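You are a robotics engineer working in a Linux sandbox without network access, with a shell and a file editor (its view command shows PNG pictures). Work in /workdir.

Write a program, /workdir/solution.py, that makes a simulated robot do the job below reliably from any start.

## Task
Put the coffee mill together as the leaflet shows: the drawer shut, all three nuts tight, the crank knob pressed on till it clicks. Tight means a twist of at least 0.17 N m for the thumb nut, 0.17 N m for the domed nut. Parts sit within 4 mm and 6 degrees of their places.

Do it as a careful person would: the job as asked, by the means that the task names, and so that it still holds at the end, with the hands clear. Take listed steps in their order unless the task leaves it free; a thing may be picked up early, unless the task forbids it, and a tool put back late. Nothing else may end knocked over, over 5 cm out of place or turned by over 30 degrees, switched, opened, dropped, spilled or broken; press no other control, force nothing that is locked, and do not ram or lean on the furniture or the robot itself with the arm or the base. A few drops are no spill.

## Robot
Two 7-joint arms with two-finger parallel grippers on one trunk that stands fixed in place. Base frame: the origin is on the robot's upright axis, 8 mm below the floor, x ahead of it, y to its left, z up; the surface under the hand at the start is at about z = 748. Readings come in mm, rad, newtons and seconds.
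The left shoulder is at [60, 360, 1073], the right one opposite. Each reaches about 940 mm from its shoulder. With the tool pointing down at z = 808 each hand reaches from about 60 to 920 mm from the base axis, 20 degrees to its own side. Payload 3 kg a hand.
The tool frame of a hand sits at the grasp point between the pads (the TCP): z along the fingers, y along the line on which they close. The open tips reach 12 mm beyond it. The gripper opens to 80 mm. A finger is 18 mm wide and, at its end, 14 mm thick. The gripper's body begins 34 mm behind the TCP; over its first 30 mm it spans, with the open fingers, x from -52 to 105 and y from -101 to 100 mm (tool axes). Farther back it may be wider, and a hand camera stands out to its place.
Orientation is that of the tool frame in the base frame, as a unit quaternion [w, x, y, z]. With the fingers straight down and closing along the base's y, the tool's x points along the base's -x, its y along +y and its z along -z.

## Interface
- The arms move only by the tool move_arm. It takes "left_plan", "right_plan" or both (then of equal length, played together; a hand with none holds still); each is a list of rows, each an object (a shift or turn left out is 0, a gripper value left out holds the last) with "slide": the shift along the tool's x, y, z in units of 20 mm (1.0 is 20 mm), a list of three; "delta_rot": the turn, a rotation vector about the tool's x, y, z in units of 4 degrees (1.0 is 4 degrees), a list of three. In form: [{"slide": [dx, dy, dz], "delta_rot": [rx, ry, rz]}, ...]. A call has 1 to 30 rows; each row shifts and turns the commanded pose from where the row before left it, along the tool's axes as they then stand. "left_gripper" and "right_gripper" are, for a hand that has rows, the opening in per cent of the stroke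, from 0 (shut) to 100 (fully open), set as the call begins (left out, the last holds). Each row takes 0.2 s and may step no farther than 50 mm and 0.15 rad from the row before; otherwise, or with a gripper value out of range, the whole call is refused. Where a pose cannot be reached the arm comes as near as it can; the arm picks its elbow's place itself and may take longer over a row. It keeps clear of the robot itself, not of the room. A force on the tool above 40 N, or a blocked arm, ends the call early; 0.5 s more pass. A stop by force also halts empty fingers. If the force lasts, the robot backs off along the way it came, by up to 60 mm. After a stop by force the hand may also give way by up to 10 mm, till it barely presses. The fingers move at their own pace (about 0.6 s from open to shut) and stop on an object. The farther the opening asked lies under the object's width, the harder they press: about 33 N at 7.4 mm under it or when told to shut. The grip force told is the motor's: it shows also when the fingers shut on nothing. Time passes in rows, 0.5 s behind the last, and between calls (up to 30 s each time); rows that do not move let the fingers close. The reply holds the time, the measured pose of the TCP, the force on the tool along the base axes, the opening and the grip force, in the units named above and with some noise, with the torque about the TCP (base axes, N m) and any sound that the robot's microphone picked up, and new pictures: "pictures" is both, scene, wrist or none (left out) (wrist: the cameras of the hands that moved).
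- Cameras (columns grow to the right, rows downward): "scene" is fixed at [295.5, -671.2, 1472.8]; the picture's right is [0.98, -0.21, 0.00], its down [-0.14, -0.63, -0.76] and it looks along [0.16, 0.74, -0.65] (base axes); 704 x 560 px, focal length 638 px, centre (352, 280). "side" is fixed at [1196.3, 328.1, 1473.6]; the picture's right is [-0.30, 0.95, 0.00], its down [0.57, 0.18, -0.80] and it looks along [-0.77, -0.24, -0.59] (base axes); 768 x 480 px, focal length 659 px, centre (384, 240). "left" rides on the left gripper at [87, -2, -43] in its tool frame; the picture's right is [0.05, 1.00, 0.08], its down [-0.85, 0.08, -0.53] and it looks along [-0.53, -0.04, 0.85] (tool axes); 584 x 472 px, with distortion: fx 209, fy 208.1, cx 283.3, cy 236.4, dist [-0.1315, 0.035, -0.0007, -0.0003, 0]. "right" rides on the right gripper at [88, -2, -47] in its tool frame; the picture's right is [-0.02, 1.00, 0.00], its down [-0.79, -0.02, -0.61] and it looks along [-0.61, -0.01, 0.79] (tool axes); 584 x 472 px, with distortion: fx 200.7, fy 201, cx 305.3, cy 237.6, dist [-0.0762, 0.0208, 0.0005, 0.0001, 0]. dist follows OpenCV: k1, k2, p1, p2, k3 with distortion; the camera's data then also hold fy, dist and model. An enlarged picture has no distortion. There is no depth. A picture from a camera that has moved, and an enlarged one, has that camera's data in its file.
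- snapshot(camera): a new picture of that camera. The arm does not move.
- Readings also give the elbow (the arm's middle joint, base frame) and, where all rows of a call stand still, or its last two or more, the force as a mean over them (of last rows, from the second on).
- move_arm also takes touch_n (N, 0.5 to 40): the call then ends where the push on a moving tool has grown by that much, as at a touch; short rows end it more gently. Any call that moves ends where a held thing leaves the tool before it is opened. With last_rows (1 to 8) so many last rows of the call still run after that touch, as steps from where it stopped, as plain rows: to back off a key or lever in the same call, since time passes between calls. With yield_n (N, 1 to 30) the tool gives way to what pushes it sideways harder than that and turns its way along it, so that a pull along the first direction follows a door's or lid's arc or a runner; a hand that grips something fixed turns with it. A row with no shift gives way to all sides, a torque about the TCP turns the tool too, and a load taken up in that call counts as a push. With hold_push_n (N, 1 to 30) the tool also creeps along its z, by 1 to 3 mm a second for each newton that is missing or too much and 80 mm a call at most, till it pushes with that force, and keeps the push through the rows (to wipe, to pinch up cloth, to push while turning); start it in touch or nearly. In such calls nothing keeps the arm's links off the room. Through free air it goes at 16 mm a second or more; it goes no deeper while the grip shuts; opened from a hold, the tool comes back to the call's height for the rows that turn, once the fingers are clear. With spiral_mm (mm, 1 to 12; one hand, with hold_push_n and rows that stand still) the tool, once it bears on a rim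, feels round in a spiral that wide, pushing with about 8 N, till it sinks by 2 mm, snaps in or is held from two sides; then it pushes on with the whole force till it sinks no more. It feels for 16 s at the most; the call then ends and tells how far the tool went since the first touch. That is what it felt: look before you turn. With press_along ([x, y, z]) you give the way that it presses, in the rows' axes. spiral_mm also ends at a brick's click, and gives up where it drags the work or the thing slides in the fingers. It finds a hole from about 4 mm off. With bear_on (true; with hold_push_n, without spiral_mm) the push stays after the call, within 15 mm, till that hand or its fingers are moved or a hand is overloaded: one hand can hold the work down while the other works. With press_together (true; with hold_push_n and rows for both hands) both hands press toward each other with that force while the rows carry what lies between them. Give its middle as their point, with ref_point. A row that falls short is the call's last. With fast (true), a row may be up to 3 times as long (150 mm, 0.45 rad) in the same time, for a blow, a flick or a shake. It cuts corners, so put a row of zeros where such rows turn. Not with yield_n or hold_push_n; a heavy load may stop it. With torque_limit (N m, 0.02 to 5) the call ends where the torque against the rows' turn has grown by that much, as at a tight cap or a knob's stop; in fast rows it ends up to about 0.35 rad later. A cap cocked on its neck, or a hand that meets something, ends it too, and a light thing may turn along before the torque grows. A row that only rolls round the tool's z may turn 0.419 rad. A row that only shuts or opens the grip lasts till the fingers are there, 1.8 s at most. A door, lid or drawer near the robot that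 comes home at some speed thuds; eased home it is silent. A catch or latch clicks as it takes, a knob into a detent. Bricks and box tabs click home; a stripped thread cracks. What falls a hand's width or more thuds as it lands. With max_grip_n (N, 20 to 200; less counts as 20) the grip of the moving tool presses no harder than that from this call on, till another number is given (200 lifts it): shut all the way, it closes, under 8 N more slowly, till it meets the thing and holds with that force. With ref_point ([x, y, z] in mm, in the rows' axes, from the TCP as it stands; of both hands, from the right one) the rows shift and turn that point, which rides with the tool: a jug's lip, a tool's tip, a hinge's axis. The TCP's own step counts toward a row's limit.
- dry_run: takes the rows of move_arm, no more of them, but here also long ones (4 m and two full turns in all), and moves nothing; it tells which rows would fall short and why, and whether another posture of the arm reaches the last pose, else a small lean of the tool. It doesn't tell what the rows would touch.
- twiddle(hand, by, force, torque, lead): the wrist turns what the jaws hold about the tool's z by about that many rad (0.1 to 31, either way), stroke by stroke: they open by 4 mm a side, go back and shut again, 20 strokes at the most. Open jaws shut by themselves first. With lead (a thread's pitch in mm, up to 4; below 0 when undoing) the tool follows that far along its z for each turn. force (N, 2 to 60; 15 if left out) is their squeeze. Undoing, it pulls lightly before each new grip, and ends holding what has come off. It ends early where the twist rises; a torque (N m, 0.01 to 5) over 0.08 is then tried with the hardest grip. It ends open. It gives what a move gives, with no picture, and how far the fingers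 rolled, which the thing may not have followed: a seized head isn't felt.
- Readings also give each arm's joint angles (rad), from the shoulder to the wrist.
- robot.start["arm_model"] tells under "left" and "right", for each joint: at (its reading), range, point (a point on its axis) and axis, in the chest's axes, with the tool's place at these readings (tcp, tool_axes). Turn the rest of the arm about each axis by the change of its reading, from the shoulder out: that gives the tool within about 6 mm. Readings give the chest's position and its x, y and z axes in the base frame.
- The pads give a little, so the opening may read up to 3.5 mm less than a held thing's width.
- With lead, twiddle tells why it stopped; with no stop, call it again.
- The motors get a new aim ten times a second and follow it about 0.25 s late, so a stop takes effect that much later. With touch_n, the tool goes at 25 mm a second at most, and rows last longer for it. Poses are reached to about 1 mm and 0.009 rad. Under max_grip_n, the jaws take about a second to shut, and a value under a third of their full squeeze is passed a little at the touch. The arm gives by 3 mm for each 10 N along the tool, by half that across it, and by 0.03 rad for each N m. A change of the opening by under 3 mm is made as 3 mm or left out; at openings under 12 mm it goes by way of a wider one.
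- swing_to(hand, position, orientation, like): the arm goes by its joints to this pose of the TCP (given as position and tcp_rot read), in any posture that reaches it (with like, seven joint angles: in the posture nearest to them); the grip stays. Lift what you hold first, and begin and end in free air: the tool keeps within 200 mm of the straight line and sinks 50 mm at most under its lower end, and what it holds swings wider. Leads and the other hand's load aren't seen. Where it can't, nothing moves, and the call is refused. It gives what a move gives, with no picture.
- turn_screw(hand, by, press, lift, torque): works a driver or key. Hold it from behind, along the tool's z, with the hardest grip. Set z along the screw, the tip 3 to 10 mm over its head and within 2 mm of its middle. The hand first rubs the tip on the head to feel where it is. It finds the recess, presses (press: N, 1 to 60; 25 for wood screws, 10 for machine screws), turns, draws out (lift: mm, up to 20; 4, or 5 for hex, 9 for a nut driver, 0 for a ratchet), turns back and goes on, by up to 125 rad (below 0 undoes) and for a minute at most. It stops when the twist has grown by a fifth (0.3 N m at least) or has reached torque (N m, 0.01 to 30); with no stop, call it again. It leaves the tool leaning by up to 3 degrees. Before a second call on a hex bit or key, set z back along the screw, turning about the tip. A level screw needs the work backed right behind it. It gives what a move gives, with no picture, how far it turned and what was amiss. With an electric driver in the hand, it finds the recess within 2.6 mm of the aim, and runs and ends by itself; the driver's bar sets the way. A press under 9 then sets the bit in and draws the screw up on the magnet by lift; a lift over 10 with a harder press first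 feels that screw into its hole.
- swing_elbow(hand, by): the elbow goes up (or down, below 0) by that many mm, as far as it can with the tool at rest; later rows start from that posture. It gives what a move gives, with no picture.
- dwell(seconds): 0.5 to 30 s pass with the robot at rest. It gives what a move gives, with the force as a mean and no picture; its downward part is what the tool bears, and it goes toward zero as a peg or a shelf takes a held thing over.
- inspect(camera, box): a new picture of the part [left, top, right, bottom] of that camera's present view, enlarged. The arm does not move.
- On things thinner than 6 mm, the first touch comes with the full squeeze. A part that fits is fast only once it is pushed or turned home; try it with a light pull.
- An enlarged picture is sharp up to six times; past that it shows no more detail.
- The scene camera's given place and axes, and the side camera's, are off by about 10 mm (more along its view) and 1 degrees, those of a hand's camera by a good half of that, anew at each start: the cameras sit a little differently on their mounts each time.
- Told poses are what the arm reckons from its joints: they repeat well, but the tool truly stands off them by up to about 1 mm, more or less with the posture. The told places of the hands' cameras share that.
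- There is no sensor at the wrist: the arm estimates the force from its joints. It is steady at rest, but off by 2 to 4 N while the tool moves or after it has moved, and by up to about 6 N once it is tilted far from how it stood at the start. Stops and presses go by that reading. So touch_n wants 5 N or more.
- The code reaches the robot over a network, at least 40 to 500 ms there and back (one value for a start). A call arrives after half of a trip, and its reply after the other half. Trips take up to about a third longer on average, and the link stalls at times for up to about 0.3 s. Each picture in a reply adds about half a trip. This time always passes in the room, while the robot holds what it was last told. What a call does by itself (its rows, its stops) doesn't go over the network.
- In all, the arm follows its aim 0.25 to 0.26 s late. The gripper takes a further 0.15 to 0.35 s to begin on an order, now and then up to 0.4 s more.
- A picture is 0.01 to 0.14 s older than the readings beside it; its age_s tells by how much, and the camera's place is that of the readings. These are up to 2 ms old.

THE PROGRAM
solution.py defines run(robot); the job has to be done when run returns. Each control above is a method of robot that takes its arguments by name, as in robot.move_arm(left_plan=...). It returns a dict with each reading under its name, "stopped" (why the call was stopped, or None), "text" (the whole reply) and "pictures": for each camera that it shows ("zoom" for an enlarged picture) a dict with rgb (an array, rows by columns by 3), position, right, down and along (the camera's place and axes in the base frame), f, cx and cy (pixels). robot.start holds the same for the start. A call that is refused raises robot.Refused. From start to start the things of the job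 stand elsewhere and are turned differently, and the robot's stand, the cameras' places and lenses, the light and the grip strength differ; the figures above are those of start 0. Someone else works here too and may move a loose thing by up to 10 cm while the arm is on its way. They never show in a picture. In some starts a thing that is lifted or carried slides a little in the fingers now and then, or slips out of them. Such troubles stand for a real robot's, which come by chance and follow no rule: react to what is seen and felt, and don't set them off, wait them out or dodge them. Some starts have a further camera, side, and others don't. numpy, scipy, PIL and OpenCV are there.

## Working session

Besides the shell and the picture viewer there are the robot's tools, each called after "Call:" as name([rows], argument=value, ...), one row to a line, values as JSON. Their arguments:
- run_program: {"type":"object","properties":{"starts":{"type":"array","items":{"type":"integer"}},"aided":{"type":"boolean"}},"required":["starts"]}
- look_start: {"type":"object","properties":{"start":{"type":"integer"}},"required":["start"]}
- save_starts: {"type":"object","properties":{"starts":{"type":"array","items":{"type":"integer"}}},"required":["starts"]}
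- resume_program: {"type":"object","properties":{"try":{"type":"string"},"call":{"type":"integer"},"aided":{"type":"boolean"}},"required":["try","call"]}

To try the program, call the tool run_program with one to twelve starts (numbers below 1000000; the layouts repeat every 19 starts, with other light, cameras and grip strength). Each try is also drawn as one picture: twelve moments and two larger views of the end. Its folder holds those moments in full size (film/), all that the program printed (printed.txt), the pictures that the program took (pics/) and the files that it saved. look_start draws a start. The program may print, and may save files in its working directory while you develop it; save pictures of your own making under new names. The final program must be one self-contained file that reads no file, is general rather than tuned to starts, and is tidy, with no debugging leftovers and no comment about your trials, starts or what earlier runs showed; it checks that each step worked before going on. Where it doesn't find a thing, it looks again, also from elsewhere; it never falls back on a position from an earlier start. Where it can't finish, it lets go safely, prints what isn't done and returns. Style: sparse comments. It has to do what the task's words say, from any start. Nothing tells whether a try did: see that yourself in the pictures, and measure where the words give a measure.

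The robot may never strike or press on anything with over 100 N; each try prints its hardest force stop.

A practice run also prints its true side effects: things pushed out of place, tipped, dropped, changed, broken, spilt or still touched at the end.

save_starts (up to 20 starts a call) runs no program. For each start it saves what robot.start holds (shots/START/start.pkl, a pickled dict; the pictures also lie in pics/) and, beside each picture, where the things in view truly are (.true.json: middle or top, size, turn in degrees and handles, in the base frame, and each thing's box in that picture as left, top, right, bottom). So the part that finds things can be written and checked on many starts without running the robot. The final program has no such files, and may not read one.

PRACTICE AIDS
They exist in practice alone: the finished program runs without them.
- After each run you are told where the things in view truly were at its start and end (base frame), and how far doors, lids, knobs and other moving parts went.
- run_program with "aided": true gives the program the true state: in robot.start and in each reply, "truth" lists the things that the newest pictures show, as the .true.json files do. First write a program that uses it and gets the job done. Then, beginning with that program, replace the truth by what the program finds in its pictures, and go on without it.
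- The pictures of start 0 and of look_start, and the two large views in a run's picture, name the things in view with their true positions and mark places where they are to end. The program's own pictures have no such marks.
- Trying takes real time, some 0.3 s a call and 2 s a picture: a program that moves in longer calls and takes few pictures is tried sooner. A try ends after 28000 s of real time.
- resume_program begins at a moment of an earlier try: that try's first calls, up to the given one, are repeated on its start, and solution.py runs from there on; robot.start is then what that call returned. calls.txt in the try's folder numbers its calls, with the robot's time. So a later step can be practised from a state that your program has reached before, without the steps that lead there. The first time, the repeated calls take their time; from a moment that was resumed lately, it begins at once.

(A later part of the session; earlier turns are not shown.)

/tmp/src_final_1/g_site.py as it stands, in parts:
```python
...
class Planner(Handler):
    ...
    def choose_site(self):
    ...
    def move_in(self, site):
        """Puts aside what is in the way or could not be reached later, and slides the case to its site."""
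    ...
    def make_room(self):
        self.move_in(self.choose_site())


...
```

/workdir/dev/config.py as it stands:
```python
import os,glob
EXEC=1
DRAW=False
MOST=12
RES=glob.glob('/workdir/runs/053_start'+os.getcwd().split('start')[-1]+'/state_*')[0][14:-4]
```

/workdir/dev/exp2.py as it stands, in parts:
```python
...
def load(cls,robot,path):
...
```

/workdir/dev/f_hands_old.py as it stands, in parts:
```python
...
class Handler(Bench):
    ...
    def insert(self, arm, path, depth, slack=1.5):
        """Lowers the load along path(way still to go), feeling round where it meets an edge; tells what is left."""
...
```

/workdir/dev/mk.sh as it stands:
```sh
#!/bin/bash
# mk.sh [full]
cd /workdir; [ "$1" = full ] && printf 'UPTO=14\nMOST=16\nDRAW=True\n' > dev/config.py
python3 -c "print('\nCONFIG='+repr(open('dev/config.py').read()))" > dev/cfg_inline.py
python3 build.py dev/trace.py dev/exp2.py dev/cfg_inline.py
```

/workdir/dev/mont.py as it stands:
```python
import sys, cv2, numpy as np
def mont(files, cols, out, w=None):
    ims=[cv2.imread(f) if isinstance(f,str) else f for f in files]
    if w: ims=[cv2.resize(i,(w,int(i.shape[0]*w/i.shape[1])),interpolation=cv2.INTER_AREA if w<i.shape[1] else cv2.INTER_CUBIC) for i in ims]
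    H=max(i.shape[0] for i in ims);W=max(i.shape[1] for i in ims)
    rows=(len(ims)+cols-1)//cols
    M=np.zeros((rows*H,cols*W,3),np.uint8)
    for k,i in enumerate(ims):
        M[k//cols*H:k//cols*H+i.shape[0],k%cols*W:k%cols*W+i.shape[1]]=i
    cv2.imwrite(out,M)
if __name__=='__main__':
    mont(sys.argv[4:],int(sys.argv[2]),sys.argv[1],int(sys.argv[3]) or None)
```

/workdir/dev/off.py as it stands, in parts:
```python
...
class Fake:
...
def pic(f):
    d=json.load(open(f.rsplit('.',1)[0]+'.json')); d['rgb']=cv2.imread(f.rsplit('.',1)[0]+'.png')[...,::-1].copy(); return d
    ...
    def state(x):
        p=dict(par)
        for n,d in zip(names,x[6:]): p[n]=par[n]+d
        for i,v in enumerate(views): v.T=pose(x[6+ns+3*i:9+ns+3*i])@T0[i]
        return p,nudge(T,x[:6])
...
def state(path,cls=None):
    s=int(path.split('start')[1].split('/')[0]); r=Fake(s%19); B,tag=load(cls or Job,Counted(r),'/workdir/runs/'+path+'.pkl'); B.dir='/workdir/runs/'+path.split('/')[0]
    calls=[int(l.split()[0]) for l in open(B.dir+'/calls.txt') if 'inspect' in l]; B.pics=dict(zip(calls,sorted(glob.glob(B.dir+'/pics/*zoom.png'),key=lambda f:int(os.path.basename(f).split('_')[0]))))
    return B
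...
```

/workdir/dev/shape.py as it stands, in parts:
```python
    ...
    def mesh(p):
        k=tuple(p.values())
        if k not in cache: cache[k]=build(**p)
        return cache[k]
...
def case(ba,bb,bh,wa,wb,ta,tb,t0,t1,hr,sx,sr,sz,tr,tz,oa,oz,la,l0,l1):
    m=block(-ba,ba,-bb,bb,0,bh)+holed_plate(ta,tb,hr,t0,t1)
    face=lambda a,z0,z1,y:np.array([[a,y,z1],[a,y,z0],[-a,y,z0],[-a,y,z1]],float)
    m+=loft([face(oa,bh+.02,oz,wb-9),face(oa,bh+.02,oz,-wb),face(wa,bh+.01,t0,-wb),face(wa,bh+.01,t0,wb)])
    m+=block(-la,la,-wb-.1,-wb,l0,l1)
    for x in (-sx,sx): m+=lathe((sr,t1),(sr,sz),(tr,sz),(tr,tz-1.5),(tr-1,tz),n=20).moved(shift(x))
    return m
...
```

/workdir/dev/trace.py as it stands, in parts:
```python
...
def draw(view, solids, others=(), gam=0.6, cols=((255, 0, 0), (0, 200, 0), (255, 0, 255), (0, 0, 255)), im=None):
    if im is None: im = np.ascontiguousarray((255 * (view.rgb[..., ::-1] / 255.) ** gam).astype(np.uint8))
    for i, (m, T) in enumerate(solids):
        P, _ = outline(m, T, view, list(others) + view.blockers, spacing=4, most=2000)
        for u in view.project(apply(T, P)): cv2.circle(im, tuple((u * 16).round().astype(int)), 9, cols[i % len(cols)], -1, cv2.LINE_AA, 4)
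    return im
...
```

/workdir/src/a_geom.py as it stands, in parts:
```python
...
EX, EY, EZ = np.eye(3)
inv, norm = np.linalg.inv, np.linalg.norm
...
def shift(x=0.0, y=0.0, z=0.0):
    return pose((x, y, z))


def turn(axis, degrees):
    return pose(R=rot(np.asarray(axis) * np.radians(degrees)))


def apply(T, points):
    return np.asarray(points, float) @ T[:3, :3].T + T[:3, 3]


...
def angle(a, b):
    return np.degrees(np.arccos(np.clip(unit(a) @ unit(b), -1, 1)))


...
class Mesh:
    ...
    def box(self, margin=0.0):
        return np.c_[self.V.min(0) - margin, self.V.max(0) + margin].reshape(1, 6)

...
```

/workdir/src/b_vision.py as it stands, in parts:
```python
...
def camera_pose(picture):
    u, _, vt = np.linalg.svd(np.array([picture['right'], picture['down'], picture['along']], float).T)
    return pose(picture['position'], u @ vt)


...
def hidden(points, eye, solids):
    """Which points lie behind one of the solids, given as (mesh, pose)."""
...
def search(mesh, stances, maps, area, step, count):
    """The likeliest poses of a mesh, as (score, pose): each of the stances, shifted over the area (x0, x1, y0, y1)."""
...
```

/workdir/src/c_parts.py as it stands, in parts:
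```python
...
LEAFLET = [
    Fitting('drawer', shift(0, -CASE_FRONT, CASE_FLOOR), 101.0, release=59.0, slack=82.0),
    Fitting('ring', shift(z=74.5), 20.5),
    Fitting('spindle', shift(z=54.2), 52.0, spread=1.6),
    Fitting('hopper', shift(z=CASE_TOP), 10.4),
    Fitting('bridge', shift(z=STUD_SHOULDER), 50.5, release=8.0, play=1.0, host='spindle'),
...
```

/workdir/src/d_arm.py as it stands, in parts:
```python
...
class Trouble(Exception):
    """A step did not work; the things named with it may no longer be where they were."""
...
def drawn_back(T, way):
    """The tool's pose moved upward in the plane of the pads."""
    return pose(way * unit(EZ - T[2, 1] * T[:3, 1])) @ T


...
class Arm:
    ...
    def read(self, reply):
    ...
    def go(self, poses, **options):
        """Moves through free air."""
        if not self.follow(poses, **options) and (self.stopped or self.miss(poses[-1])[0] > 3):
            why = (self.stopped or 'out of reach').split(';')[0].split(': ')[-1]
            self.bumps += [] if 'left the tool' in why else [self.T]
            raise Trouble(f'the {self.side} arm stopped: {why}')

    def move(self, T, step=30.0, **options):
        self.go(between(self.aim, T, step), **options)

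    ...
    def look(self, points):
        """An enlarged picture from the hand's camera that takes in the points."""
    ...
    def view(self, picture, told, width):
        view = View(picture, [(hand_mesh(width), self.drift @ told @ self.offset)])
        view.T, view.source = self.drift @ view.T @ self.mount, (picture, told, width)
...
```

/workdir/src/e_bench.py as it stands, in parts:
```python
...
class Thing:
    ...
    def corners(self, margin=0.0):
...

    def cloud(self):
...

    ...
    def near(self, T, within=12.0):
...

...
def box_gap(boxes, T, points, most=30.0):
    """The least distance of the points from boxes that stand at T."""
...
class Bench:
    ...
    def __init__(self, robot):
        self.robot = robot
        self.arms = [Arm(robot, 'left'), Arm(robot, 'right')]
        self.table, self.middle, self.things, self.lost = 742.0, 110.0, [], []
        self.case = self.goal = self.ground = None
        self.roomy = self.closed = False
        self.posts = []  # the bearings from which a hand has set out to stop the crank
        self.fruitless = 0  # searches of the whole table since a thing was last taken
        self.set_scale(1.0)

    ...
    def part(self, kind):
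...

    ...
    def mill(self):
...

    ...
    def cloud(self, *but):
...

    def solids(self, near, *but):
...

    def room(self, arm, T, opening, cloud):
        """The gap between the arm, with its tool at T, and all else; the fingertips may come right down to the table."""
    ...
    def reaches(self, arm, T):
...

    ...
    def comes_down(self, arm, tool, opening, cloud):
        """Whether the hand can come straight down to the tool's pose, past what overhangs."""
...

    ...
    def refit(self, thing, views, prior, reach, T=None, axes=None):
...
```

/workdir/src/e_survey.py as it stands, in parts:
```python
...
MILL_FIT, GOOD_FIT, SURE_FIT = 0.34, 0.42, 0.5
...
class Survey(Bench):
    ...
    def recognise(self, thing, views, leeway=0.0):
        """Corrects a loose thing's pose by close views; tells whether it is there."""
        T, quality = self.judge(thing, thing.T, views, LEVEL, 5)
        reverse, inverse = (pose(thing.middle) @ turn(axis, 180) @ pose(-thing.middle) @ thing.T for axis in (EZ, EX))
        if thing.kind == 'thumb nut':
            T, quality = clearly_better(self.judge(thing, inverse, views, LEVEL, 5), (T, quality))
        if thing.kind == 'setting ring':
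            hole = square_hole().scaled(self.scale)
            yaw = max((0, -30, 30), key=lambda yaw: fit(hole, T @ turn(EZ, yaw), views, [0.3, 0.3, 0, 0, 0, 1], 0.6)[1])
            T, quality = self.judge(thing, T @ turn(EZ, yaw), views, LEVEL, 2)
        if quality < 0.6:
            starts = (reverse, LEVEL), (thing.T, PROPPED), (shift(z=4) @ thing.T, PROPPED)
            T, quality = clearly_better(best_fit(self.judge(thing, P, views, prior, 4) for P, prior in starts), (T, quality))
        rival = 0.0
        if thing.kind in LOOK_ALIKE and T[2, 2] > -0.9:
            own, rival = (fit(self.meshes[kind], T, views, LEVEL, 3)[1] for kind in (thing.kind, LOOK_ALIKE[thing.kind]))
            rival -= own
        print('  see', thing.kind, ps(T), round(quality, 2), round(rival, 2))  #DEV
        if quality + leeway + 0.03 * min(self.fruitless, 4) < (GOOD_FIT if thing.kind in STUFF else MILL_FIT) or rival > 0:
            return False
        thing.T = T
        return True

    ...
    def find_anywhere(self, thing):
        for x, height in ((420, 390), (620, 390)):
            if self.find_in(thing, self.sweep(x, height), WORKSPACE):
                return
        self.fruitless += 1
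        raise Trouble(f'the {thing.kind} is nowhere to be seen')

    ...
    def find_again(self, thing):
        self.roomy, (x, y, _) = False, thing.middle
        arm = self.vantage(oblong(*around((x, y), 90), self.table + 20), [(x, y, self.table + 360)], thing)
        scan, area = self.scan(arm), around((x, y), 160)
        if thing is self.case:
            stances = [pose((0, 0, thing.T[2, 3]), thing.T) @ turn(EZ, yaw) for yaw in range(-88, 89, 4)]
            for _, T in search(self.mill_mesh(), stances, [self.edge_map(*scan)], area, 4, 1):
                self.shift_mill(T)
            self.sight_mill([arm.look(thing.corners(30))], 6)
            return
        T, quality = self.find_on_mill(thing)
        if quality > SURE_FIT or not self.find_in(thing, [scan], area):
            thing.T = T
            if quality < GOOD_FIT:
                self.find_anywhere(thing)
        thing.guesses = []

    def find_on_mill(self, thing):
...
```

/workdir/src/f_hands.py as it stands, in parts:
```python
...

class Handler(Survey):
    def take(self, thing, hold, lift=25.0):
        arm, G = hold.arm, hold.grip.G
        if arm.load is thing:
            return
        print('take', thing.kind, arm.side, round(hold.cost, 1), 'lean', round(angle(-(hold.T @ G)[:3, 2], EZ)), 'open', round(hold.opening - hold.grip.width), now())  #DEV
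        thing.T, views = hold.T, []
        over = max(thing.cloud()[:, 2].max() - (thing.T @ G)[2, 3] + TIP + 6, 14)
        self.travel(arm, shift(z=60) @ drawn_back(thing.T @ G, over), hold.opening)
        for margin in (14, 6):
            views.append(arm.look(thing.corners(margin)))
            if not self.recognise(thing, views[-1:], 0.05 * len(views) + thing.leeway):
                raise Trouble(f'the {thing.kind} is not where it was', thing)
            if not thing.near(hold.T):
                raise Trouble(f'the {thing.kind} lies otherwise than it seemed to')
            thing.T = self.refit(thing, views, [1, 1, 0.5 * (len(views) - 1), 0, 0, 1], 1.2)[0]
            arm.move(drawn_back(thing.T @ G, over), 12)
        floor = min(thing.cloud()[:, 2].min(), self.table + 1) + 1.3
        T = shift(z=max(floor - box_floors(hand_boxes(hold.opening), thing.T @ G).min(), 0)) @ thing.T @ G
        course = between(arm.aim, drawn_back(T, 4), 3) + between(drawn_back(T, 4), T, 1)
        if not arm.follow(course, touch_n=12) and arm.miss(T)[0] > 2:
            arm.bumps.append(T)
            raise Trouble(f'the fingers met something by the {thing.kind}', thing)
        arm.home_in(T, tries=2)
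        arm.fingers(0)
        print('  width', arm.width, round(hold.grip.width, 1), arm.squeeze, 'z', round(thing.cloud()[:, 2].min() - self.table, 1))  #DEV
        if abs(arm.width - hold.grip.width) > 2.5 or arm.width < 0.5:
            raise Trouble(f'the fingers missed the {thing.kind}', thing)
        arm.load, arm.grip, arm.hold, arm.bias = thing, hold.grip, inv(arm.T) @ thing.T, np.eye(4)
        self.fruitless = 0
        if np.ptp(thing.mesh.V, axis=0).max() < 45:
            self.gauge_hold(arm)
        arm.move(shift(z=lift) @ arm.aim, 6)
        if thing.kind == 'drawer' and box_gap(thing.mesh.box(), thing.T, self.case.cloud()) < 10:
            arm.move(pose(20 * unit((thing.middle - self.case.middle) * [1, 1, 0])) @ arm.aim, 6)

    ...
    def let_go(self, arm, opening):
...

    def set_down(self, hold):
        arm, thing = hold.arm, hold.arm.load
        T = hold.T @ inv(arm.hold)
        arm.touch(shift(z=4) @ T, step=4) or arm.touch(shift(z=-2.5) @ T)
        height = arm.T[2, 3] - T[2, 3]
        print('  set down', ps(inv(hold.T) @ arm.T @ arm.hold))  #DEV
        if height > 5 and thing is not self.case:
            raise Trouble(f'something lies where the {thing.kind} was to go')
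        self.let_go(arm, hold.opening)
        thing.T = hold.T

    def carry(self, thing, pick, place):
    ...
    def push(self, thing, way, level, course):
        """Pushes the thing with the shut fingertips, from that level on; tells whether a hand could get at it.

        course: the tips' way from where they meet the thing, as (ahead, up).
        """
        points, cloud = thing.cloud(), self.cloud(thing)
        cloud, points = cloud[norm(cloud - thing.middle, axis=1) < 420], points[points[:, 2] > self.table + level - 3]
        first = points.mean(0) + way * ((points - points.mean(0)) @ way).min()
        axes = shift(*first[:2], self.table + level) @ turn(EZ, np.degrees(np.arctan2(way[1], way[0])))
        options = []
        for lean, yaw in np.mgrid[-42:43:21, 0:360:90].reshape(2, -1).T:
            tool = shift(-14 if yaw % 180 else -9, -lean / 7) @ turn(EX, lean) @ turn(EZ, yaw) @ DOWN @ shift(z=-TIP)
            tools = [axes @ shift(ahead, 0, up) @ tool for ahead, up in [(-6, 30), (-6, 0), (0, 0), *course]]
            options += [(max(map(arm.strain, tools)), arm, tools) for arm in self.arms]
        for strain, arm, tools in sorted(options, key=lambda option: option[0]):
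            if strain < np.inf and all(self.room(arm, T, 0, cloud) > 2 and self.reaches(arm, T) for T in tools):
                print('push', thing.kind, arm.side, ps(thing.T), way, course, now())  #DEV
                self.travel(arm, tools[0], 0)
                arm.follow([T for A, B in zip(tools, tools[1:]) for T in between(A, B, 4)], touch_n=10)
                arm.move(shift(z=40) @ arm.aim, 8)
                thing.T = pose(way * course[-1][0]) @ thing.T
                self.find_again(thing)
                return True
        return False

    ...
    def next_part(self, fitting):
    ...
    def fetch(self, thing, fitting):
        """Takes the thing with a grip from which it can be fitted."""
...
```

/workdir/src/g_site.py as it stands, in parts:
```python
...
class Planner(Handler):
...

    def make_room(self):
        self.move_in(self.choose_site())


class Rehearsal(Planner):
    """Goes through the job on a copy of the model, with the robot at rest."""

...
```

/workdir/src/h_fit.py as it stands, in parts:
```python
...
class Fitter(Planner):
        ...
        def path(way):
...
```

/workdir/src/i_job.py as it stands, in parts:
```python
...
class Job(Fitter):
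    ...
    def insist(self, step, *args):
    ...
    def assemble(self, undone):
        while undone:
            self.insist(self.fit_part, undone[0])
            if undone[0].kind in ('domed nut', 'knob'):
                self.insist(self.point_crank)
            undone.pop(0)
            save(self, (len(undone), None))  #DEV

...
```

```bash
cd /workdir && ls runs/056_start135; cat > /tmp/t.py <<'E'
exec(open('/workdir/dev/off.py').read())
fs=sorted(glob.glob('/workdir/runs/056_start135/pics/*zoom.png'),key=lambda f:int(os.path.basename(f).split('_')[0])); print(len(fs),fs[:3])
B=state('056_start135/state_315'); print(len(B.pics),list(B.pics)[:8])
t=B.part('ring'); ims=[]
for f in fs[:60]:
    p=pic(f); a=B.arms[0]; v=a.view(p,camera_pose(p)@inv(a.bracket),68)
    if abs(angle(-v.source[1][:3,2],EZ)-26)<3 and norm(v.source[1][:3,3]-t.middle)<130 and len(ims)<4:
        P=t.cloud()[::3]; print(f[-14:],v.eye,[(o.kind,hidden(P,v.eye,[o.solid]).mean().round(2)) for o in B.things if o is not t and hidden(P,v.eye,[o.solid]).any()],hidden(P,v.eye,v.blockers).mean())
        ims.append(np.ascontiguousarray(draw(v,[t.solid])[::-1,::-1]))
mont(ims,4,'/workdir/v/a.png',380)
E
python3 /tmp/t.py; grep -n "def hidden" -A28 src/b_vision.py
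```

```text
calls.txt
film
film.png
log.txt
pics
printed.txt
solution.py
state_315.pkl
state_334.pkl
state_351.pkl
state_368.pkl
state_385.pkl
state_402.pkl
state_419.pkl
state_436.pkl
state_453.pkl
state_470.pkl
87 ['/workdir/runs/056_start135/pics/327_zoom.png', '/workdir/runs/056_start135/pics/333_zoom.png', '/workdir/runs/056_start135/pics/335_zoom.png']
87 [5, 6, 7, 8, 9, 10, 13, 14]
s/351_zoom.png [572.46 377.09 918.72] [('case', np.float64(0.24))] 0.0
s/353_zoom.png [572.66 376.99 857.93] [('case', np.float64(0.99))] 0.0
s/371_zoom.png [572.03 376.5  917.82] [('case', np.float64(0.25))] 0.0
s/373_zoom.png [572.13 376.1  857.72] [('case', np.float64(1.0))] 0.0
94:def hidden(points, eye, solids):
95-    """Which points lie behind one of the solids, given as (mesh, pose)."""
96-    d = points - eye
97-    reach = norm(d, axis=1)
98-    d = (d / reach[:, None]).astype(np.float32)
99-    out = np.zeros(len(points), bool)
100-    for mesh, T in solids:
101-        a, b, c = (apply(T, mesh.V) - eye)[mesh.F].transpose(1, 0, 2)
102-        n = np.cross(b - a, c - a)
103-        level = (n * a).sum(1)
104-        front = level < 0
105-        a, b, c, n, level = a[front], b[front], c[front], n[front], level[front]
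106-        within = np.ones((len(d), len(a)), bool)
107-        for p, q in ((a, b), (b, c), (c, a)):
108-            within &= d @ unit(np.cross(q, p)).T.astype(np.float32) > -1e-7
109-        i, j = np.nonzero(within)
110-        depth = level[j] / np.minimum((d[i] * n[j]).sum(1), -1e-9)
111-        out[i[(depth > 0) & (depth < reach[i] - 0.4)]] = True
112-    return out
113-
114-
115-def outline(mesh, T, view, others=(), spacing=4.0, most=500):
116-    """Points on the edges of a mesh that show in a view, and their directions, in the mesh's frame."""
117-    pairs, n1, n2, sharp = mesh.edges()
118-    sight = apply(inv(T), view.eye) - mesh.V[pairs[:, 0]]
119-    f1, f2 = (n1 * sight).sum(1) > 0, (n2 * sight).sum(1) > 0
120-    pairs = pairs[(f1 != f2) | (sharp & f1)]
121-    ends = view.project(apply(T, mesh.V))[pairs]
122-    run = np.r_[0, np.cumsum(np.minimum(norm(ends[:, 1] - ends[:, 0], axis=1), 3000))]
```

View /workdir/v/a.png

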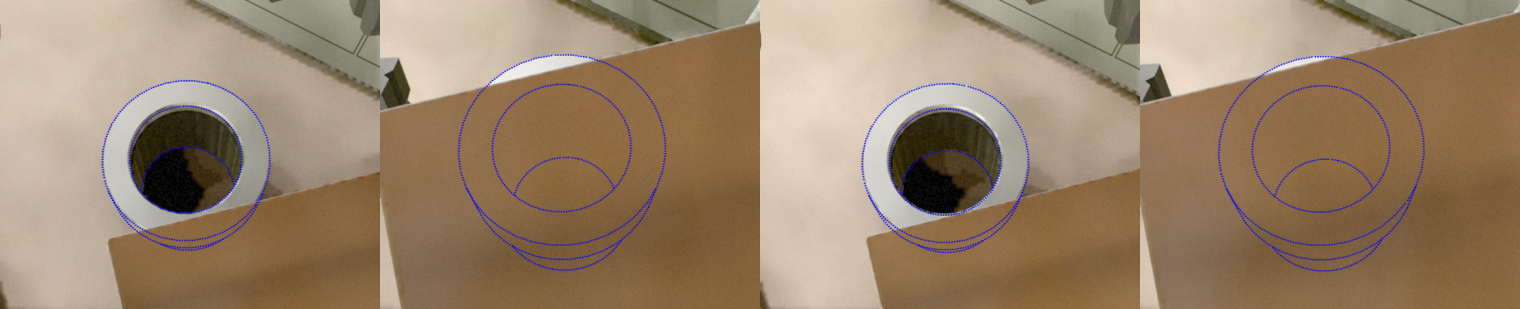

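```bash
cd /workdir && cat > /tmp/e.py <<'E'
import sys; sys.path.insert(0,'/workdir/dev'); from ed import *
cut('f_hands.py',"""        for margin in (14, 6):
""","""        floor = min(""","""        for margin in (14, 6):
            if self.in_sight(arm, thing):
                views.append(arm.look(thing.corners(margin)))
                if not self.recognise(thing, views[-1:], 0.05 * len(views) + (0.2 if thing.guesses else thing.leeway)):
                    raise Trouble(f'the {thing.kind} is not where it was', thing)
                if not thing.near(hold.T):
                    raise Trouble(f'the {thing.kind} lies otherwise than it seemed to')
                thing.T = self.refit(thing, views, [1, 1, 0.5 * (len(views) - 1), 0, 0, 1], 1.2)[0]
            arm.move(drawn_back(thing.T @ G, over), 12)
""")
sub("""class Handler(Survey):
""","""class Handler(Survey):
    def in_sight(self, arm, thing):
        return hidden(thing.cloud()[::3], (arm.T @ arm.camera)[:3, 3], self.solids(thing.middle, thing)).mean() < 0.6

""")
sub("""        self.let_go(arm, hold.opening)
        thing.T = hold.T
""","""        self.let_go(arm, hold.opening)
        thing.T, thing.guesses = hold.T, []
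""")
sub("""            if quality < GOOD_FIT:
                self.find_anywhere(thing)
        thing.guesses = []
""","""            if quality + self.patience > GOOD_FIT:
                return
            self.find_anywhere(thing)
        thing.guesses = []
""")
sub("quality + leeway + 0.03 * min(self.fruitless, 4) <","quality + leeway + self.patience <")
sub("""        self.fruitless = 0  # searches of the whole table since a thing was last taken
""","""        self.patience = 0.0  # with a poor likeness; grows with each search of the whole table that finds nothing
""")
sub("self.fruitless += 1","self.patience = min(self.patience + 0.03, 0.09)")
sub("self.fruitless = 0\n","self.patience = 0.0\n")
E
python3 /tmp/e.py; sed -i 's/^MOST=12/MOST=5/' dev/config.py; dev/mk.sh
```

```text
2632 lines
```

Call:
resume_program(try="053_start136", call=232)

```text
start 136: the program ran to its end; ended at 538 s after 43 calls; force stops 0; side effects: none; picture: runs/057_start136/film.png
truly, at the start (base frame, mm): mill case middle [460.0, 325.0, 813.0], turned -102.0 degrees; grounds drawer middle [272.0, 669.0, 756.0], turned 169.0 degrees; burr ring middle [613.0, 344.0, 749.0], turned -152.0 degrees; burr spindle middle [615.0, 576.0, 802.0], turned 170.0 degrees; bean hopper middle [345.0, 489.0, 756.0], turned 49.0 degrees; bridge bar middle [607.0, 143.0, 750.0], turned -83.0 degrees; half lid middle [423.0, -77.0, 745.0], turned 4.0 degrees; half lid middle [552.0, -156.0, 745.0], turned -99.0 degrees; spacer sleeve middle [733.0, 41.0, 739.0], turned -136.0 degrees; setting ring middle [486.0, 189.0, 737.0], turned 119.0 degrees; crank arm middle [327.0, 319.0, 745.0], turned 60.0 degrees; thumb nut middle [639.0, -32.0, 739.0], turned -95.0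 degrees; thumb nut middle [678.0, 218.0, 739.0], turned 165.0 degrees; domed nut middle [357.0, 69.0, 742.0], turned 177.0 degrees; crank knob middle [550.0, 0.0, 747.0], turned -4.0 degrees; spindle holder middle [559.0, 531.0, 744.0], turned -48.0 degrees
truly, at the end (base frame, mm): mill case middle [483.0, 368.0, 813.0], turned -42.0 degrees; grounds drawer middle [469.0, 352.0, 767.0], turned -42.0 degrees; burr ring middle [484.0, 367.0, 823.0], turned -74.0 degrees; burr spindle middle [483.0, 368.0, 856.0], turned 138.0 degrees; bean hopper middle [345.0, 489.0, 756.0], turned 49.0 degrees; bridge bar middle [607.0, 143.0, 750.0], turned -83.0 degrees; half lid middle [423.0, -77.0, 745.0], turned 4.0 degrees; half lid middle [552.0, -156.0, 745.0], turned -99.0 degrees; spacer sleeve middle [733.0, 41.0, 739.0], turned -136.0 degrees; setting ring middle [486.0, 189.0, 737.0], turned 119.0 degrees; crank arm middle [327.0, 319.0, 745.0], turned 60.0 degrees; thumb nut middle [639.0, -32.0, 739.0], turned -95.0 degrees; thumb nut middle [678.0, 218.0, 739.0], turned 165.0 degrees; domed nut middle [357.0, 69.0, 742.0], turned 177.0 degrees; crank knob middle [550.0, 0.0, 747.0], turned -4.0 degrees; spindle holder middle [559.0, 531.0, 744.0], turned -48.0 degrees
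```

Call:
resume_program(try="053_start135", call=290)

```text
start 135: the program ran to its end; ended at 715 s after 94 calls; force stops 0; side effects: none; picture: runs/058_start135/film.png
truly, at the start (base frame, mm): mill case middle [587.0, 279.0, 817.0], turned 17.0 degrees; grounds drawer middle [388.0, 633.0, 757.0], turned 137.0 degrees; burr ring middle [619.0, 422.0, 750.0], turned -173.0 degrees; burr spindle middle [583.0, 497.0, 806.0], turned 70.0 degrees; bean hopper middle [303.0, 387.0, 758.0], turned 23.0 degrees; bridge bar middle [615.0, -17.0, 751.0], turned -90.0 degrees; half lid middle [350.0, -90.0, 746.0], turned 45.0 degrees; half lid middle [422.0, 60.0, 746.0], turned -24.0 degrees; spacer sleeve middle [321.0, 90.0, 740.0], turned 125.0 degrees; setting ring middle [372.0, 276.0, 737.0], turned -105.0 degrees; crank arm middle [606.0, -191.0, 746.0], turned -116.0 degrees; thumb nut middle [438.0, 199.0, 740.0], turned -102.0 degrees; thumb nut middle [324.0, -2.0, 740.0], turned -59.0 degrees; domed nut middle [363.0, 184.0, 743.0], turned 23.0 degrees; crank knob middle [617.0, 155.0, 748.0], turned -8.0 degrees; spindle holder middle [506.0, 453.0, 745.0], turned -30.0 degrees
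truly, at the end (base frame, mm): mill case middle [600.0, 307.0, 817.0], turned -36.0 degrees; grounds drawer middle [588.0, 289.0, 769.0], turned -36.0 degrees; burr ring middle [601.0, 307.0, 827.0], turned 70.0 degrees; burr spindle middle [600.0, 307.0, 862.0], turned 60.0 degrees; bean hopper middle [303.0, 387.0, 758.0], turned 23.0 degrees; bridge bar middle [615.0, -17.0, 751.0], turned -90.0 degrees; half lid middle [350.0, -90.0, 746.0], turned 45.0 degrees; half lid middle [422.0, 60.0, 746.0], turned -24.0 degrees; spacer sleeve middle [321.0, 90.0, 740.0], turned 125.0 degrees; setting ring middle [372.0, 276.0, 737.0], turned -105.0 degrees; crank arm middle [606.0, -191.0, 746.0], turned -116.0 degrees; thumb nut middle [313.0, 233.0, 740.0], turned -74.0 degrees; thumb nut middle [324.0, -2.0, 740.0], turned -59.0 degrees; domed nut middle [363.0, 184.0, 743.0], turned 23.0 degrees; crank knob middle [482.0, -66.0, 747.0], turned 96.0 degrees; leaflet middle [820.0, 294.0, 876.0], turned -80.0 degrees
```

Call:
resume_program(try="053_start132", call=524)

```text
start 132: the program ran to its end; ended at 1122 s after 69 calls; force stops 0; side effects: none; picture: runs/059_start132/film.png
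truly, at the start (base frame, mm): mill case middle [558.0, -43.0, 823.0], turned -99.0 degrees; grounds drawer middle [521.0, 179.0, 767.0], turned -8.0 degrees; burr ring middle [682.0, 195.0, 760.0], turned -99.0 degrees; burr spindle middle [787.0, 26.0, 812.0], turned -91.0 degrees; bean hopper middle [646.0, 347.0, 767.0], turned 69.0 degrees; bridge bar middle [586.0, -279.0, 761.0], turned -129.0 degrees; half lid middle [388.0, -25.0, 755.0], turned 16.0 degrees; half lid middle [472.0, -422.0, 755.0], turned -76.0 degrees; spacer sleeve middle [346.0, -296.0, 750.0], turned 128.0 degrees; setting ring middle [713.0, -62.0, 747.0], turned -38.0 degrees; crank arm middle [697.0, -172.0, 756.0], turned 170.0 degrees; thumb nut middle [348.0, -180.0, 750.0], turned -75.0 degrees; thumb nut middle [401.0, 113.0, 750.0], turned -111.0 degrees; domed nut middle [682.0, -348.0, 753.0], turned -43.0 degrees; crank knob middle [332.0, -130.0, 757.0], turned 171.0 degrees; parts rest middle [566.0, -263.0, 750.0], turned -129.0 degrees
truly, at the end (base frame, mm): mill case middle [560.0, -43.0, 823.0], turned -100.0 degrees; grounds drawer middle [539.0, -39.0, 778.0], turned -100.0 degrees; burr ring middle [560.0, -43.0, 833.0], turned -110.0 degrees; burr spindle middle [560.0, -43.0, 865.0], turned 176.0 degrees; bean hopper middle [561.0, -43.0, 860.0], turned 28.0 degrees; bridge bar middle [560.0, -43.0, 888.0], turned -100.0 degrees; half lid middle [590.0, -48.0, 890.0], turned -100.0 degrees; half lid middle [530.0, -38.0, 890.0], turned 80.0 degrees; spacer sleeve middle [561.0, -43.0, 898.0], turned -147.0 degrees; setting ring middle [561.0, -43.0, 909.0], turned -94.0 degrees; crank arm middle [697.0, -172.0, 756.0], turned 170.0 degrees; thumb nut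 middle [550.0, -100.0, 898.0], turned -165.0 degrees; thumb nut middle [570.0, 14.0, 898.0], turned 128.0 degrees; domed nut middle [682.0, -348.0, 753.0], turned -43.0 degrees; crank knob middle [332.0, -130.0, 757.0], turned 171.0 degrees; spindle holder middle [720.0, 60.0, 755.0], turned -112.0 degrees
```

Call:
resume_program(try="053_start130", call=621)

```text
start 130: the program ran to its end; ended at 1527 s after 28 calls; force stops 5, the hardest at 64 N; side effects: the hand isn't clear of wj mill case; picture: runs/060_start130/film.png
truly, at the start (base frame, mm): mill case middle [620.0, 184.0, 817.0], turned -76.0 degrees; grounds drawer middle [474.0, 303.0, 758.0], turned -95.0 degrees; burr ring middle [684.0, 497.0, 751.0], turned 104.0 degrees; burr spindle middle [495.0, 168.0, 805.0], turned 82.0 degrees; bean hopper middle [549.0, 481.0, 759.0], turned 118.0 degrees; bridge bar middle [672.0, -37.0, 752.0], turned -50.0 degrees; half lid middle [512.0, -148.0, 747.0], turned -166.0 degrees; half lid middle [616.0, -210.0, 747.0], turned -12.0 degrees; spacer sleeve middle [618.0, 299.0, 741.0], turned 168.0 degrees; setting ring middle [788.0, -116.0, 739.0], turned 152.0 degrees; crank arm middle [473.0, 21.0, 747.0], turned 96.0 degrees; thumb nut middle [522.0, 28.0, 741.0], turned -145.0 degrees; thumb nut middle [405.0, 191.0, 741.0], turned 177.0 degrees; domed nut middle [499.0, 79.0, 744.0], turned -121.0 degrees; crank knob middle [659.0, 76.0, 749.0], turned 12.0 degrees; spindle holder middle [618.0, 375.0, 746.0], turned 122.0 degrees
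truly, at the end (base frame, mm): mill case middle [561.0, 183.0, 817.0], turned -121.0 degrees; grounds drawer middle [543.0, 195.0, 770.0], turned -121.0 degrees; burr ring middle [562.0, 184.0, 828.0], turned 59.0 degrees; burr spindle middle [562.0, 184.0, 867.0], turned 146.0 degrees; bean hopper middle [562.0, 184.0, 855.0], turned 57.0 degrees; bridge bar middle [562.0, 183.0, 883.0], turned -121.0 degrees; half lid middle [535.0, 200.0, 885.0], turned 60.0 degrees; half lid middle [590.0, 168.0, 885.0], turned -121.0 degrees; spacer sleeve middle [561.0, 183.0, 894.0], turned -149.0 degrees; setting ring middle [560.0, 182.0, 912.0], turned -124.0 degrees; crank arm middle [536.0, 145.0, 922.0], turned -125.0 degrees; thumb nut middle [531.0, 132.0, 893.0], turned -150.0 degrees; thumb nut middle [592.0, 235.0, 893.0], turned 83.0 degrees; domed nut middle [499.0, 79.0, 744.0], turned -121.0 degrees; crank knob middle [661.0, 70.0, 749.0], turned -51.0 degrees; parts rest middle [660.0, -42.0, 742.0], turned -55.0 degrees
```

```bash
cd /workdir && for d in $(ls -d runs/* | tail -4); do echo "=== $d"; grep -v "== saved\|^   >\|  mill \|inhand\|bias" $d/log.txt | cut -c1-130 | head -42; done
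```

```text
=== runs/057_start136
  on mill? [-5.72 -3.27 60.89] yaw 26.7 tilt 23.2 0.58
take spindle left 4.5 lean 23 open 14 t=488 n=245
  see spindle [477.24 369.45 793.8 ] yaw -15.6 tilt 23.2 0.34 0.0
  see spindle [477.13 369.43 793.79] yaw -15.6 tilt 23.2 0.3 0.0
  width 6.5 6.4 29.1 z 59.5
  down to 6.12 [-0.52 -0.13] [ 0.5 -2.2  1.3] t=527 n=267
    peck 3.11 [0.3 0. ] [0.49 0.08] 0.0 [ 1.3 -3.3  0.3]
  down to -0.78 [0.05 0.38] [ 1.4 -3.2  0.6] t=531 n=269
  over spindle [-0.41  0.34 53.89] yaw 0.8 tilt 0.2 [0.68, 0.68, 0.68, 0.45, 0.43, 0.38, 0.36, 0.35, 0.34, 0.28, 0.29, 0.28, 0.28,
 mounted spindle [0.06 0.53 0.16] t=537 n=275
DONE t=537 n=275
=== runs/058_start135
carry spindle to [492.   616.   733.94] yaw 0.0 tilt 0.0
take spindle left 1.0 lean 0 open 14 t=569 n=294
  see spindle [582.58 496.29 733.76] yaw -21.1 tilt 0.0 0.6 0.0
  see spindle [582.36 496.21 733.76] yaw -21.9 tilt 0.0 0.63 0.0
  width 6.7 6.6 36.6 z -0.4
  set down [-0.4  -0.26 -0.15] yaw 0.1 tilt 0.3
carry ring to [600.   544.   733.73] yaw -30.0 tilt 0.0
take ring left 5.3 lean 26 open 14 t=598 n=309
  see ring [618.97 420.8  733.71] yaw 44.6 tilt 0.0 0.58 0.0
  width 54.3 54.5 37.4 z -0.0
  set down [-0.19  0.35 -0.62] yaw -0.1 tilt 0.1
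take ring left 1.0 lean 0 open 14 t=632 n=326
  see ring [599.96 544.7  733.71] yaw -29.9 tilt 0.0 0.64 0.0
  see ring [599.73 544.5  733.66] yaw -28.8 tilt 0.0 0.61 0.0
  width 54.1 54.5 37.0 z -0.3
  elbow left 139 74 [-1.96 -0.28  2.03  2.2   0.34  0.84 -1.29] (np.float64(1.3762036745590638), np.float64(0.22978146087493906))
  down to -0.25 1.0 [-0.11  0.34  0.  ] [ 0.2 -0.5  5.7] t=667 n=349
  over ring [ 0.65 -0.25 77.15] yaw -29.4 tilt 0.5 [0.7, 0.7, 0.7, 0.29, 0.28, 0.27, 0.17] 
 mounted ring [-0.05  0.69  0.46] t=673 n=355
take spindle left 1.0 lean 0 open 14 t=673 n=355
  elbow left 110 48 [-2.3  -0.16  1.76  2.35  0.22  0.77 -0.69] (np.float64(1.4802215532981053), np.float64(0.16205682887045078))
  see spindle [491.59 615.62 733.93] yaw 0.6 tilt 0.0 0.6 0.0
  see spindle [491.04 616.03 733.93] yaw 0.8 tilt 0.0 0.61 0.0
  width 6.7 6.6 36.8 z -0.5
  down to 0.92 [-0.38  0.29] [-0.4 -0.1  0.1] t=710 n=378
  over spindle [ 0.38  0.09 55.85] yaw 1.0 tilt 0.0 [0.63, 0.63, 0.63, 0.58, 0.39, 0.37, 0.35, 0.34, 0.32, 0.31, 0.29, 0.29, 0.29,
 mounted spindle [-0.31  0.39  0.04] t=715 n=384
DONE t=715 n=384
=== runs/059_start132
 find setting ring [([476.0, 162.0], 0.55), ([476.0, 155.0], 0.54)]
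  see setting ring [475.57 154.88 762.51] yaw 174.0 tilt 90.1 0.66 0.0
carry setting ring to [529.27 172.   747.8 ] yaw 0.0 tilt 20.0
take setting ring left 5.6 lean 27 open 14 t=1025 n=537
  see setting ring [474.83 155.6  762.51] yaw -6.0 tilt 90.1 0.67 0.0
  see setting ring [474.93 155.56 762.39] yaw -6.0 tilt 90.1 0.66 0.0
  width 35.2 36.8 43.0 z 2.1
  set down [ 1.28 -0.3   1.22] yaw -0.1 tilt 0.2
 find setting ring [([530.0, 172.0], 0.62)]
  see setting ring [529.72 171.41 741.74] yaw 89.6 tilt 0.0 0.58 0.0
take setting ring left 1.0 lean 0 open 14 t=1082 n=565
  see setting ring [530.01 171.55 741.77] yaw -90.2 tilt 0.0 0.55 0.0
  see setting ring [529.02 171.84 743.35] yaw -90.4 tilt 0.2 0.56 0.0
  width 35.4 36.8 43.3 z 1.7
  host [-0.    0.   53.51] yaw 6.1 tilt 0.1 [  0.27   0.13 193.51] [(-94, 0.67), (-94, 0.67), (-93, 0.67), (-150, 0.48), (-92, 0.6
  down to 1.0 [-0.16 -0.13] [0.5 0.4 1.4] t=1117 n=587
  over setting ring [  0.04  -0.33 163.44] yaw 6.3 tilt 0.2 [0.56, 0.56, 0.56, 0.22, 0.22, 0.2, 0.11, 0.11, 0.12] 
 mounted setting ring [0.73 0.46 0.24] t=1122 n=593
DONE t=1122 n=593
=== runs/060_start130
[498.95  78.36 734.52] yaw 0.4 tilt 0.0
push domed nut right [498.95  78.36 734.52] yaw 0.4 tilt 0.0 [-1.  0.  0.] [(15.0, 0), (30, 0)] t=1318 n=625
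  elbow left -111 -3 [-0.34 -0.77 -0.01  2.57 -0.01  1.34 -0.34] (np.float64(1.2173582725324994), np.float64(0.19847820387380008))
the right arm stopped: the force on the tool passed its limit at 54 N (the readings are from after the stop); trying again
!! TROUBLE t=1361 n=629 mount>put_on>fetch>get_at>shove><genexpr>>push>travel>fly>go 
push domed nut right [498.95  78.36 734.52] yaw 0.4 tilt 0.0 [-1.  0.  0.] [(15.0, 0), (30, 0)] t=1369 n=633
the right arm stopped: the force on the tool passed its limit at 64 N (the readings are from after the stop); trying again
!! TROUBLE t=1403 n=634 mount>put_on>fetch>get_at>shove><genexpr>>push>travel>fly>go 
push domed nut right [498.95  78.36 734.52] yaw 0.4 tilt 0.0 [-1.  0.  0.] [(15.0, 0), (30, 0)] t=1411 n=638
the right arm stopped: the force on the tool passed its limit at 40 N (the readings are from after the stop); trying again
!! TROUBLE t=1444 n=639 mount>put_on>fetch>get_at>shove><genexpr>>push>travel>fly>go 
push domed nut right [498.95  78.36 734.52] yaw 0.4 tilt 0.0 [-1.  0.  0.] [(15.0, 0), (30, 0)] t=1452 n=643
the right arm stopped: the force on the tool passed its limit at 59 N (the readings are from after the stop); trying again
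!! TROUBLE t=1486 n=644 mount>put_on>fetch>get_at>shove><genexpr>>push>travel>fly>go 
push domed nut right [498.95  78.36 734.52] yaw 0.4 tilt 0.0 [-1.  0.  0.] [(15.0, 0), (30, 0)] t=1494 n=648
the right arm stopped: the force on the tool passed its limit at 61 N (the readings are from after the stop); trying again
!! TROUBLE t=1527 n=649 mount>put_on>fetch>get_at>shove><genexpr>>push>travel>fly>go 
FAILED t=1527 n=649 o
    raise Trouble(f'the {self.side} arm stopped: {why}')
<run_path>.Trouble: the right arm stopped: the force on the tool passed its limit at 61 N (the readings are from after the stop)

During handling of the above exception, another exception occurred:

Traceback (most recent call last):
  File "solution.py", line 2628, in run
    if C.get('EXEC'): exec(open('/workdir/dev/steps.py').read(),{**globals(),**locals()})
                      ~~~~^^^^^^^^^^^^^^^^^^^^^^^^^^^^^^^^^^^^^^^^^^^^^^^^^^^^^^^^^^^^^^^
  File "<string>", line 16, in <module>
  File "solution.py", line 2504, in insist
    on_trouble(self, trouble)  #DEV
    ~~~~~~~~~~^^^^^^^^^^^^^^^
  File "solution.py", line 2612, in on_trouble
    if TR['troubles']>=TR.get('most',6): raise SystemError('too many troubles')
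                                         ^^^^^^^^^^^^^^^^^^^^^^^^^^^^^^^^^^^^^^
SystemError: too many troubles
```

```bash
cd /workdir && cat > /tmp/e.py <<'E'
import sys; sys.path.insert(0,'/workdir/dev'); from ed import *
sub("""            if strain < np.inf and all(self.room(arm, T, 0, cloud) > 2 and self.reaches(arm, T) for T in tools):
""","""            if (strain < np.inf and all(self.room(arm, T, 0, cloud) > 2 for T in tools)
                    and all(self.comes_down(arm, T, 0, cloud) for T in tools[1:])):
""")
sub("""    def make_room(self):
        self.move_in(self.choose_site())
""","""    def make_room(self):
        self.move_in(self.choose_site())

    def clear_round(self):
        self.move_in(self.case.T)
""")
sub("""        while undone:
""","""        while undone:
            if undone[0].kind in ('ring', 'crank'):
                self.insist(self.clear_round)
""")
sub("""why = (self.stopped or 'out of reach').split(';')[0].split(': ')[-1]""","""why = (self.stopped or 'out of reach').split(';')[0].split(': ')[-1].split(' (')[0]""")
E
python3 /tmp/e.py; cat > /tmp/t.py <<'E'
exec(open('/workdir/dev/off.py').read())
import builtins
class Sim(Rehearsal):
    shove=Handler.shove
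    def travel(s,arm,T,o=None): arm.aim=T
    def find_again(s,t): s.pushes+=1
Arm.follow=lambda s,*a,**k:True
name,seed=sys.argv[1],int(sys.argv[2]); rng=np.random.default_rng(seed)
B0=state(name); print=lambda *a:None
for k in range(int(sys.argv[3])):
    B=Sim(B0); B.pushes=0; f=LEAFLET[len(B.mill())-1+rng.integers(2)]; t=B.next_part(f)
    for _ in range(200):
        lies=sum(B.lies(t),[]); lie=lies[rng.integers(min(len(lies),2))]
        T=shift(*apply(B.case.T,[rng.uniform(80,135),rng.uniform(-50,50),0])[:2])@turn(EZ,rng.uniform(0,360))@lie
        if box_gap(t.mesh.box(),T,B.cloud(t))>1: break
    t.T=T; p=apply(inv(B.case.T),t.middle); t0=time.time()
    try: B.fetch(t,f); r='ok'
    except Trouble as e: r=str(e)
    builtins.print(f.kind,p[:2].round(),round(angle(T[:3,2],EZ)),r,B.pushes,round(time.time()-t0),flush=True)
E
ls runs/052_start113 | grep state | tr '\n' ' '; grep "== saved" runs/052_start113/log.txt | tail -8
(timeout 500 python3 /tmp/t.py 060_start130/state_629 1 14 > /tmp/o1.txt 2>&1 &) ; sleep 1; S=$(grep "== saved.*(2, None)" runs/052_start113/log.txt | head -1 | awk '{print $3}'); timeout 500 python3 /tmp/t.py 052_start113/state_$S 2 14; sleep 20; cat /tmp/o1.txt
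```

```text
state_144.pkl state_161.pkl state_189.pkl state_217.pkl state_246.pkl state_279.pkl state_305.pkl state_361.pkl state_391.pkl state_447.pkl state_468.pkl state_504.pkl state_532.pkl state_559.pkl state_589.pkl state_642.pkl state_670.pkl state_698.pkl state_72.pkl state_826.pkl state_875.pkl state_893.pkl == saved 559 (5, None) t=1166 n=559
== saved 589 (4, None) t=1230 n=589
== saved 642 (3, None) t=1340 n=642
== saved 670 (2, None) t=1393 n=670
== saved 698 (2, 15) t=1437 n=698
== saved 826 (1, None) t=1726 n=826
== saved 875 (1, 13) t=1820 n=875
== saved 893 (0, None) t=1847 n=893
knob [96. 31.] 0 found no way to get at the knob 0 56
domed nut [120. -31.] 90 ok 0 9
knob [116.   6.] 0 found no way to get at the knob 0 62
knob [117.  -8.] 0 found no way to get at the knob 0 56
knob [118. -11.] 79 found no way to get at the knob 0 27
domed nut [108.  39.] 0 found no way to get at the domed nut 0 141
knob [131.  -3.] 0 ok 1 52
knob [127.  14.] 79 ok 1 30
knob [113.  36.] 79 found no way to get at the knob 0 35
domed nut [132. -36.] 90 ok 0 7
domed nut [103.  33.] 0 found no way to get at the domed nut 0 136
knob [134.  46.] 0 ok 0 1
```

```bash
cd /workdir && cat > /tmp/t2.py <<'E'
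import glob,re,pickle,numpy as np,os
N=0
for f in sorted(glob.glob('/workdir/runs/0[2-5]*/log.txt')):
    L=open(f).read().split('\n'); N+=sum(l.startswith('  width') for l in L)
    for i,l in enumerate(L):
        if 'trying again' in l and ('left the tool' in l or 'has slipped' in l):
            j=i
            while j>0 and not L[j].startswith('take '): j-=1
            m=re.match(r'take (.*) (left|right) ',L[j]); 
            if not m: continue
            kind=m.group(1); where=L[i+1].split()[-1].split('>'); n=re.search(r'n=(\d+)',L[i+1]); p=os.path.dirname(f)+f'/state_{n.group(1)}.pkl' if n else ''
            fd=[x for x in L[i:i+25] if x.startswith(' find '+kind) or x.startswith('  on mill')][:1]; rel=''
            if os.path.exists(p) and fd and '[([' in fd[0]:
                C=pickle.load(open(p,'rb'))['things'][0][2]; xy=eval(fd[0][fd[0].index('[(['):])[0]; rel=((np.linalg.inv(C)@[*xy[0],0,1])[:2].round(),xy[1])
            print(f.split('/')[3],kind,'>'.join(where[-4:-1]),re.findall(r'row \d+',l),rel)
print(N)
E
python3 /tmp/t2.py
```

```text
028_start0 drawer line_up>travel>fly ['row 16'] 
029_start1 bridge line_up>travel>fly ['row 3'] 
030_start1 lid line_up>travel>fly ['row 11'] 
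030_start8 hopper mount>put_on>line_up [] 
030_start8 thumb nut line_up>travel>fly ['row 5'] 
031_start0 thumb nut fetch>carry [] 
031_start0 thumb nut recover>put_aside>carry [] 
031_start0 thumb nut recover>put_aside>carry [] 
031_start0 thumb nut recover>put_aside>carry [] 
031_start0 thumb nut recover>put_aside>carry [] 
031_start0 thumb nut recover>put_aside>carry [] 
031_start0 thumb nut recover>put_aside>carry [] 
031_start1 domed nut fetch>carry [] 
031_start1 domed nut recover>put_aside>carry [] 
031_start1 domed nut recover>put_aside>carry [] 
031_start1 domed nut recover>put_aside>carry [] 
031_start1 domed nut recover>put_aside>carry [] 
031_start1 domed nut recover>put_aside>carry [] 
031_start1 domed nut recover>put_aside>carry [] 
032_start1 domed nut carry>travel>fly ['row 12'] 
032_start1 domed nut carry>travel>fly ['row 14'] 
032_start1 crank carry>travel>fly ['row 3'] 
032_start1 lid carry>take>move ['row 6'] 
032_start1 lid carry>take>move ['row 6'] 
034_start22 drawer fetch>take>move ['row 5'] 
034_start23 drawer line_up>travel>fly ['row 12'] (array([196., -93.]), 0.34)
035_start32 domed nut line_up>travel>fly ['row 8'] (array([ 20., 300.]), 0.6)
035_start33 ring carry>travel>fly ['row 17'] 
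035_start33 spindle line_up>travel>fly ['row 4'] (array([-164., -237.]), 0.65)
035_start33 lid fetch>take>move ['row 6'] (array([ 323., -134.]), 0.73)
035_start41 drawer fetch>take>move ['row 6'] 
036_start35 spindle move_in>put_aside>carry [] 
036_start35 spindle recover>put_aside>carry [] 
036_start35 spindle recover>put_aside>carry [] 
036_start35 spindle recover>put_aside>carry [] 
036_start35 spindle recover>put_aside>carry [] 
036_start35 spindle recover>put_aside>carry [] 
036_start45 ring line_up>travel>fly ['row 9'] 
038_start53 ring line_up>travel>fly ['row 5'] (array([-204.,  238.]), 0.66)
039_start35 lid line_up>travel>fly ['row 13'] (array([331., 134.]), 0.64)
039_start38 setting ring carry>travel>fly ['row 24'] (array([-278.,   98.]), 0.58)
039_start38 drawer line_up>travel>fly ['row 10'] (array([ 126., -217.]), 0.55)
039_start46 hopper mount>put_on>line_up [] (array([-208.,  -47.]), 0.71)
039_start46 hopper mount>put_on>line_up [] (array([-207.,  -47.]), 0.71)
043_start79 drawer line_up>travel>fly ['row 4'] (array([  55., -239.]), 0.65)
043_start79 lid carry>travel>fly ['row 4'] (array([ 230., -396.]), 0.74)
043_start85 drawer line_up>travel>fly ['row 5'] (array([  24., -284.]), 0.63)
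043_start85 setting ring fetch>take>move ['row 6'] (array([242., -43.]), 0.63)
043_start85 crank carry>take>move ['row 6'] (array([471.,  38.]), 0.64)
043_start87 lid line_up>travel>fly ['row 5'] (array([ 318., -317.]), 0.73)
046_start104 drawer carry>take>move ['row 6'] (array([  56., -218.]), 0.61)
046_start104 lid line_up>travel>fly ['row 5'] (array([300.,  34.]), 0.73)
046_start104 knob line_up>travel>fly ['row 18'] (array([224., 235.]), 0.65)
046_start96 thumb nut line_up>travel>fly ['row 12'] (array([ -78., -172.]), 0.63)
046_start96 thumb nut line_up>travel>fly ['row 5'] (array([ -77., -172.]), 0.62)
046_start96 crank line_up>travel>fly ['row 5'] (array([229., -68.]), 0.49)
046_start98 drawer carry>travel>fly ['row 11'] (array([-375.,  117.]), 0.62)
046_start98 ring line_up>travel>fly ['row 4'] (array([121., 134.]), 0.59)
046_start98 domed nut line_up>travel>fly ['row 9'] (array([  99., -200.]), 0.57)
046_start99 thumb nut line_up>travel>fly ['row 19'] (array([  73., -146.]), 0.59)
046_start99 lid line_up>travel>fly ['row 11'] (array([ 331., -102.]), 0.71)
046_start99 knob line_up>travel>fly ['row 4'] (array([ 414., -260.]), 0.53)
052_start108 ring carry>travel>fly ['row 9'] (array([ -32., -211.]), 0.7)
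052_start111 setting ring line_up>travel>fly ['row 8'] (array([139., 234.]), 0.51)
1019
```

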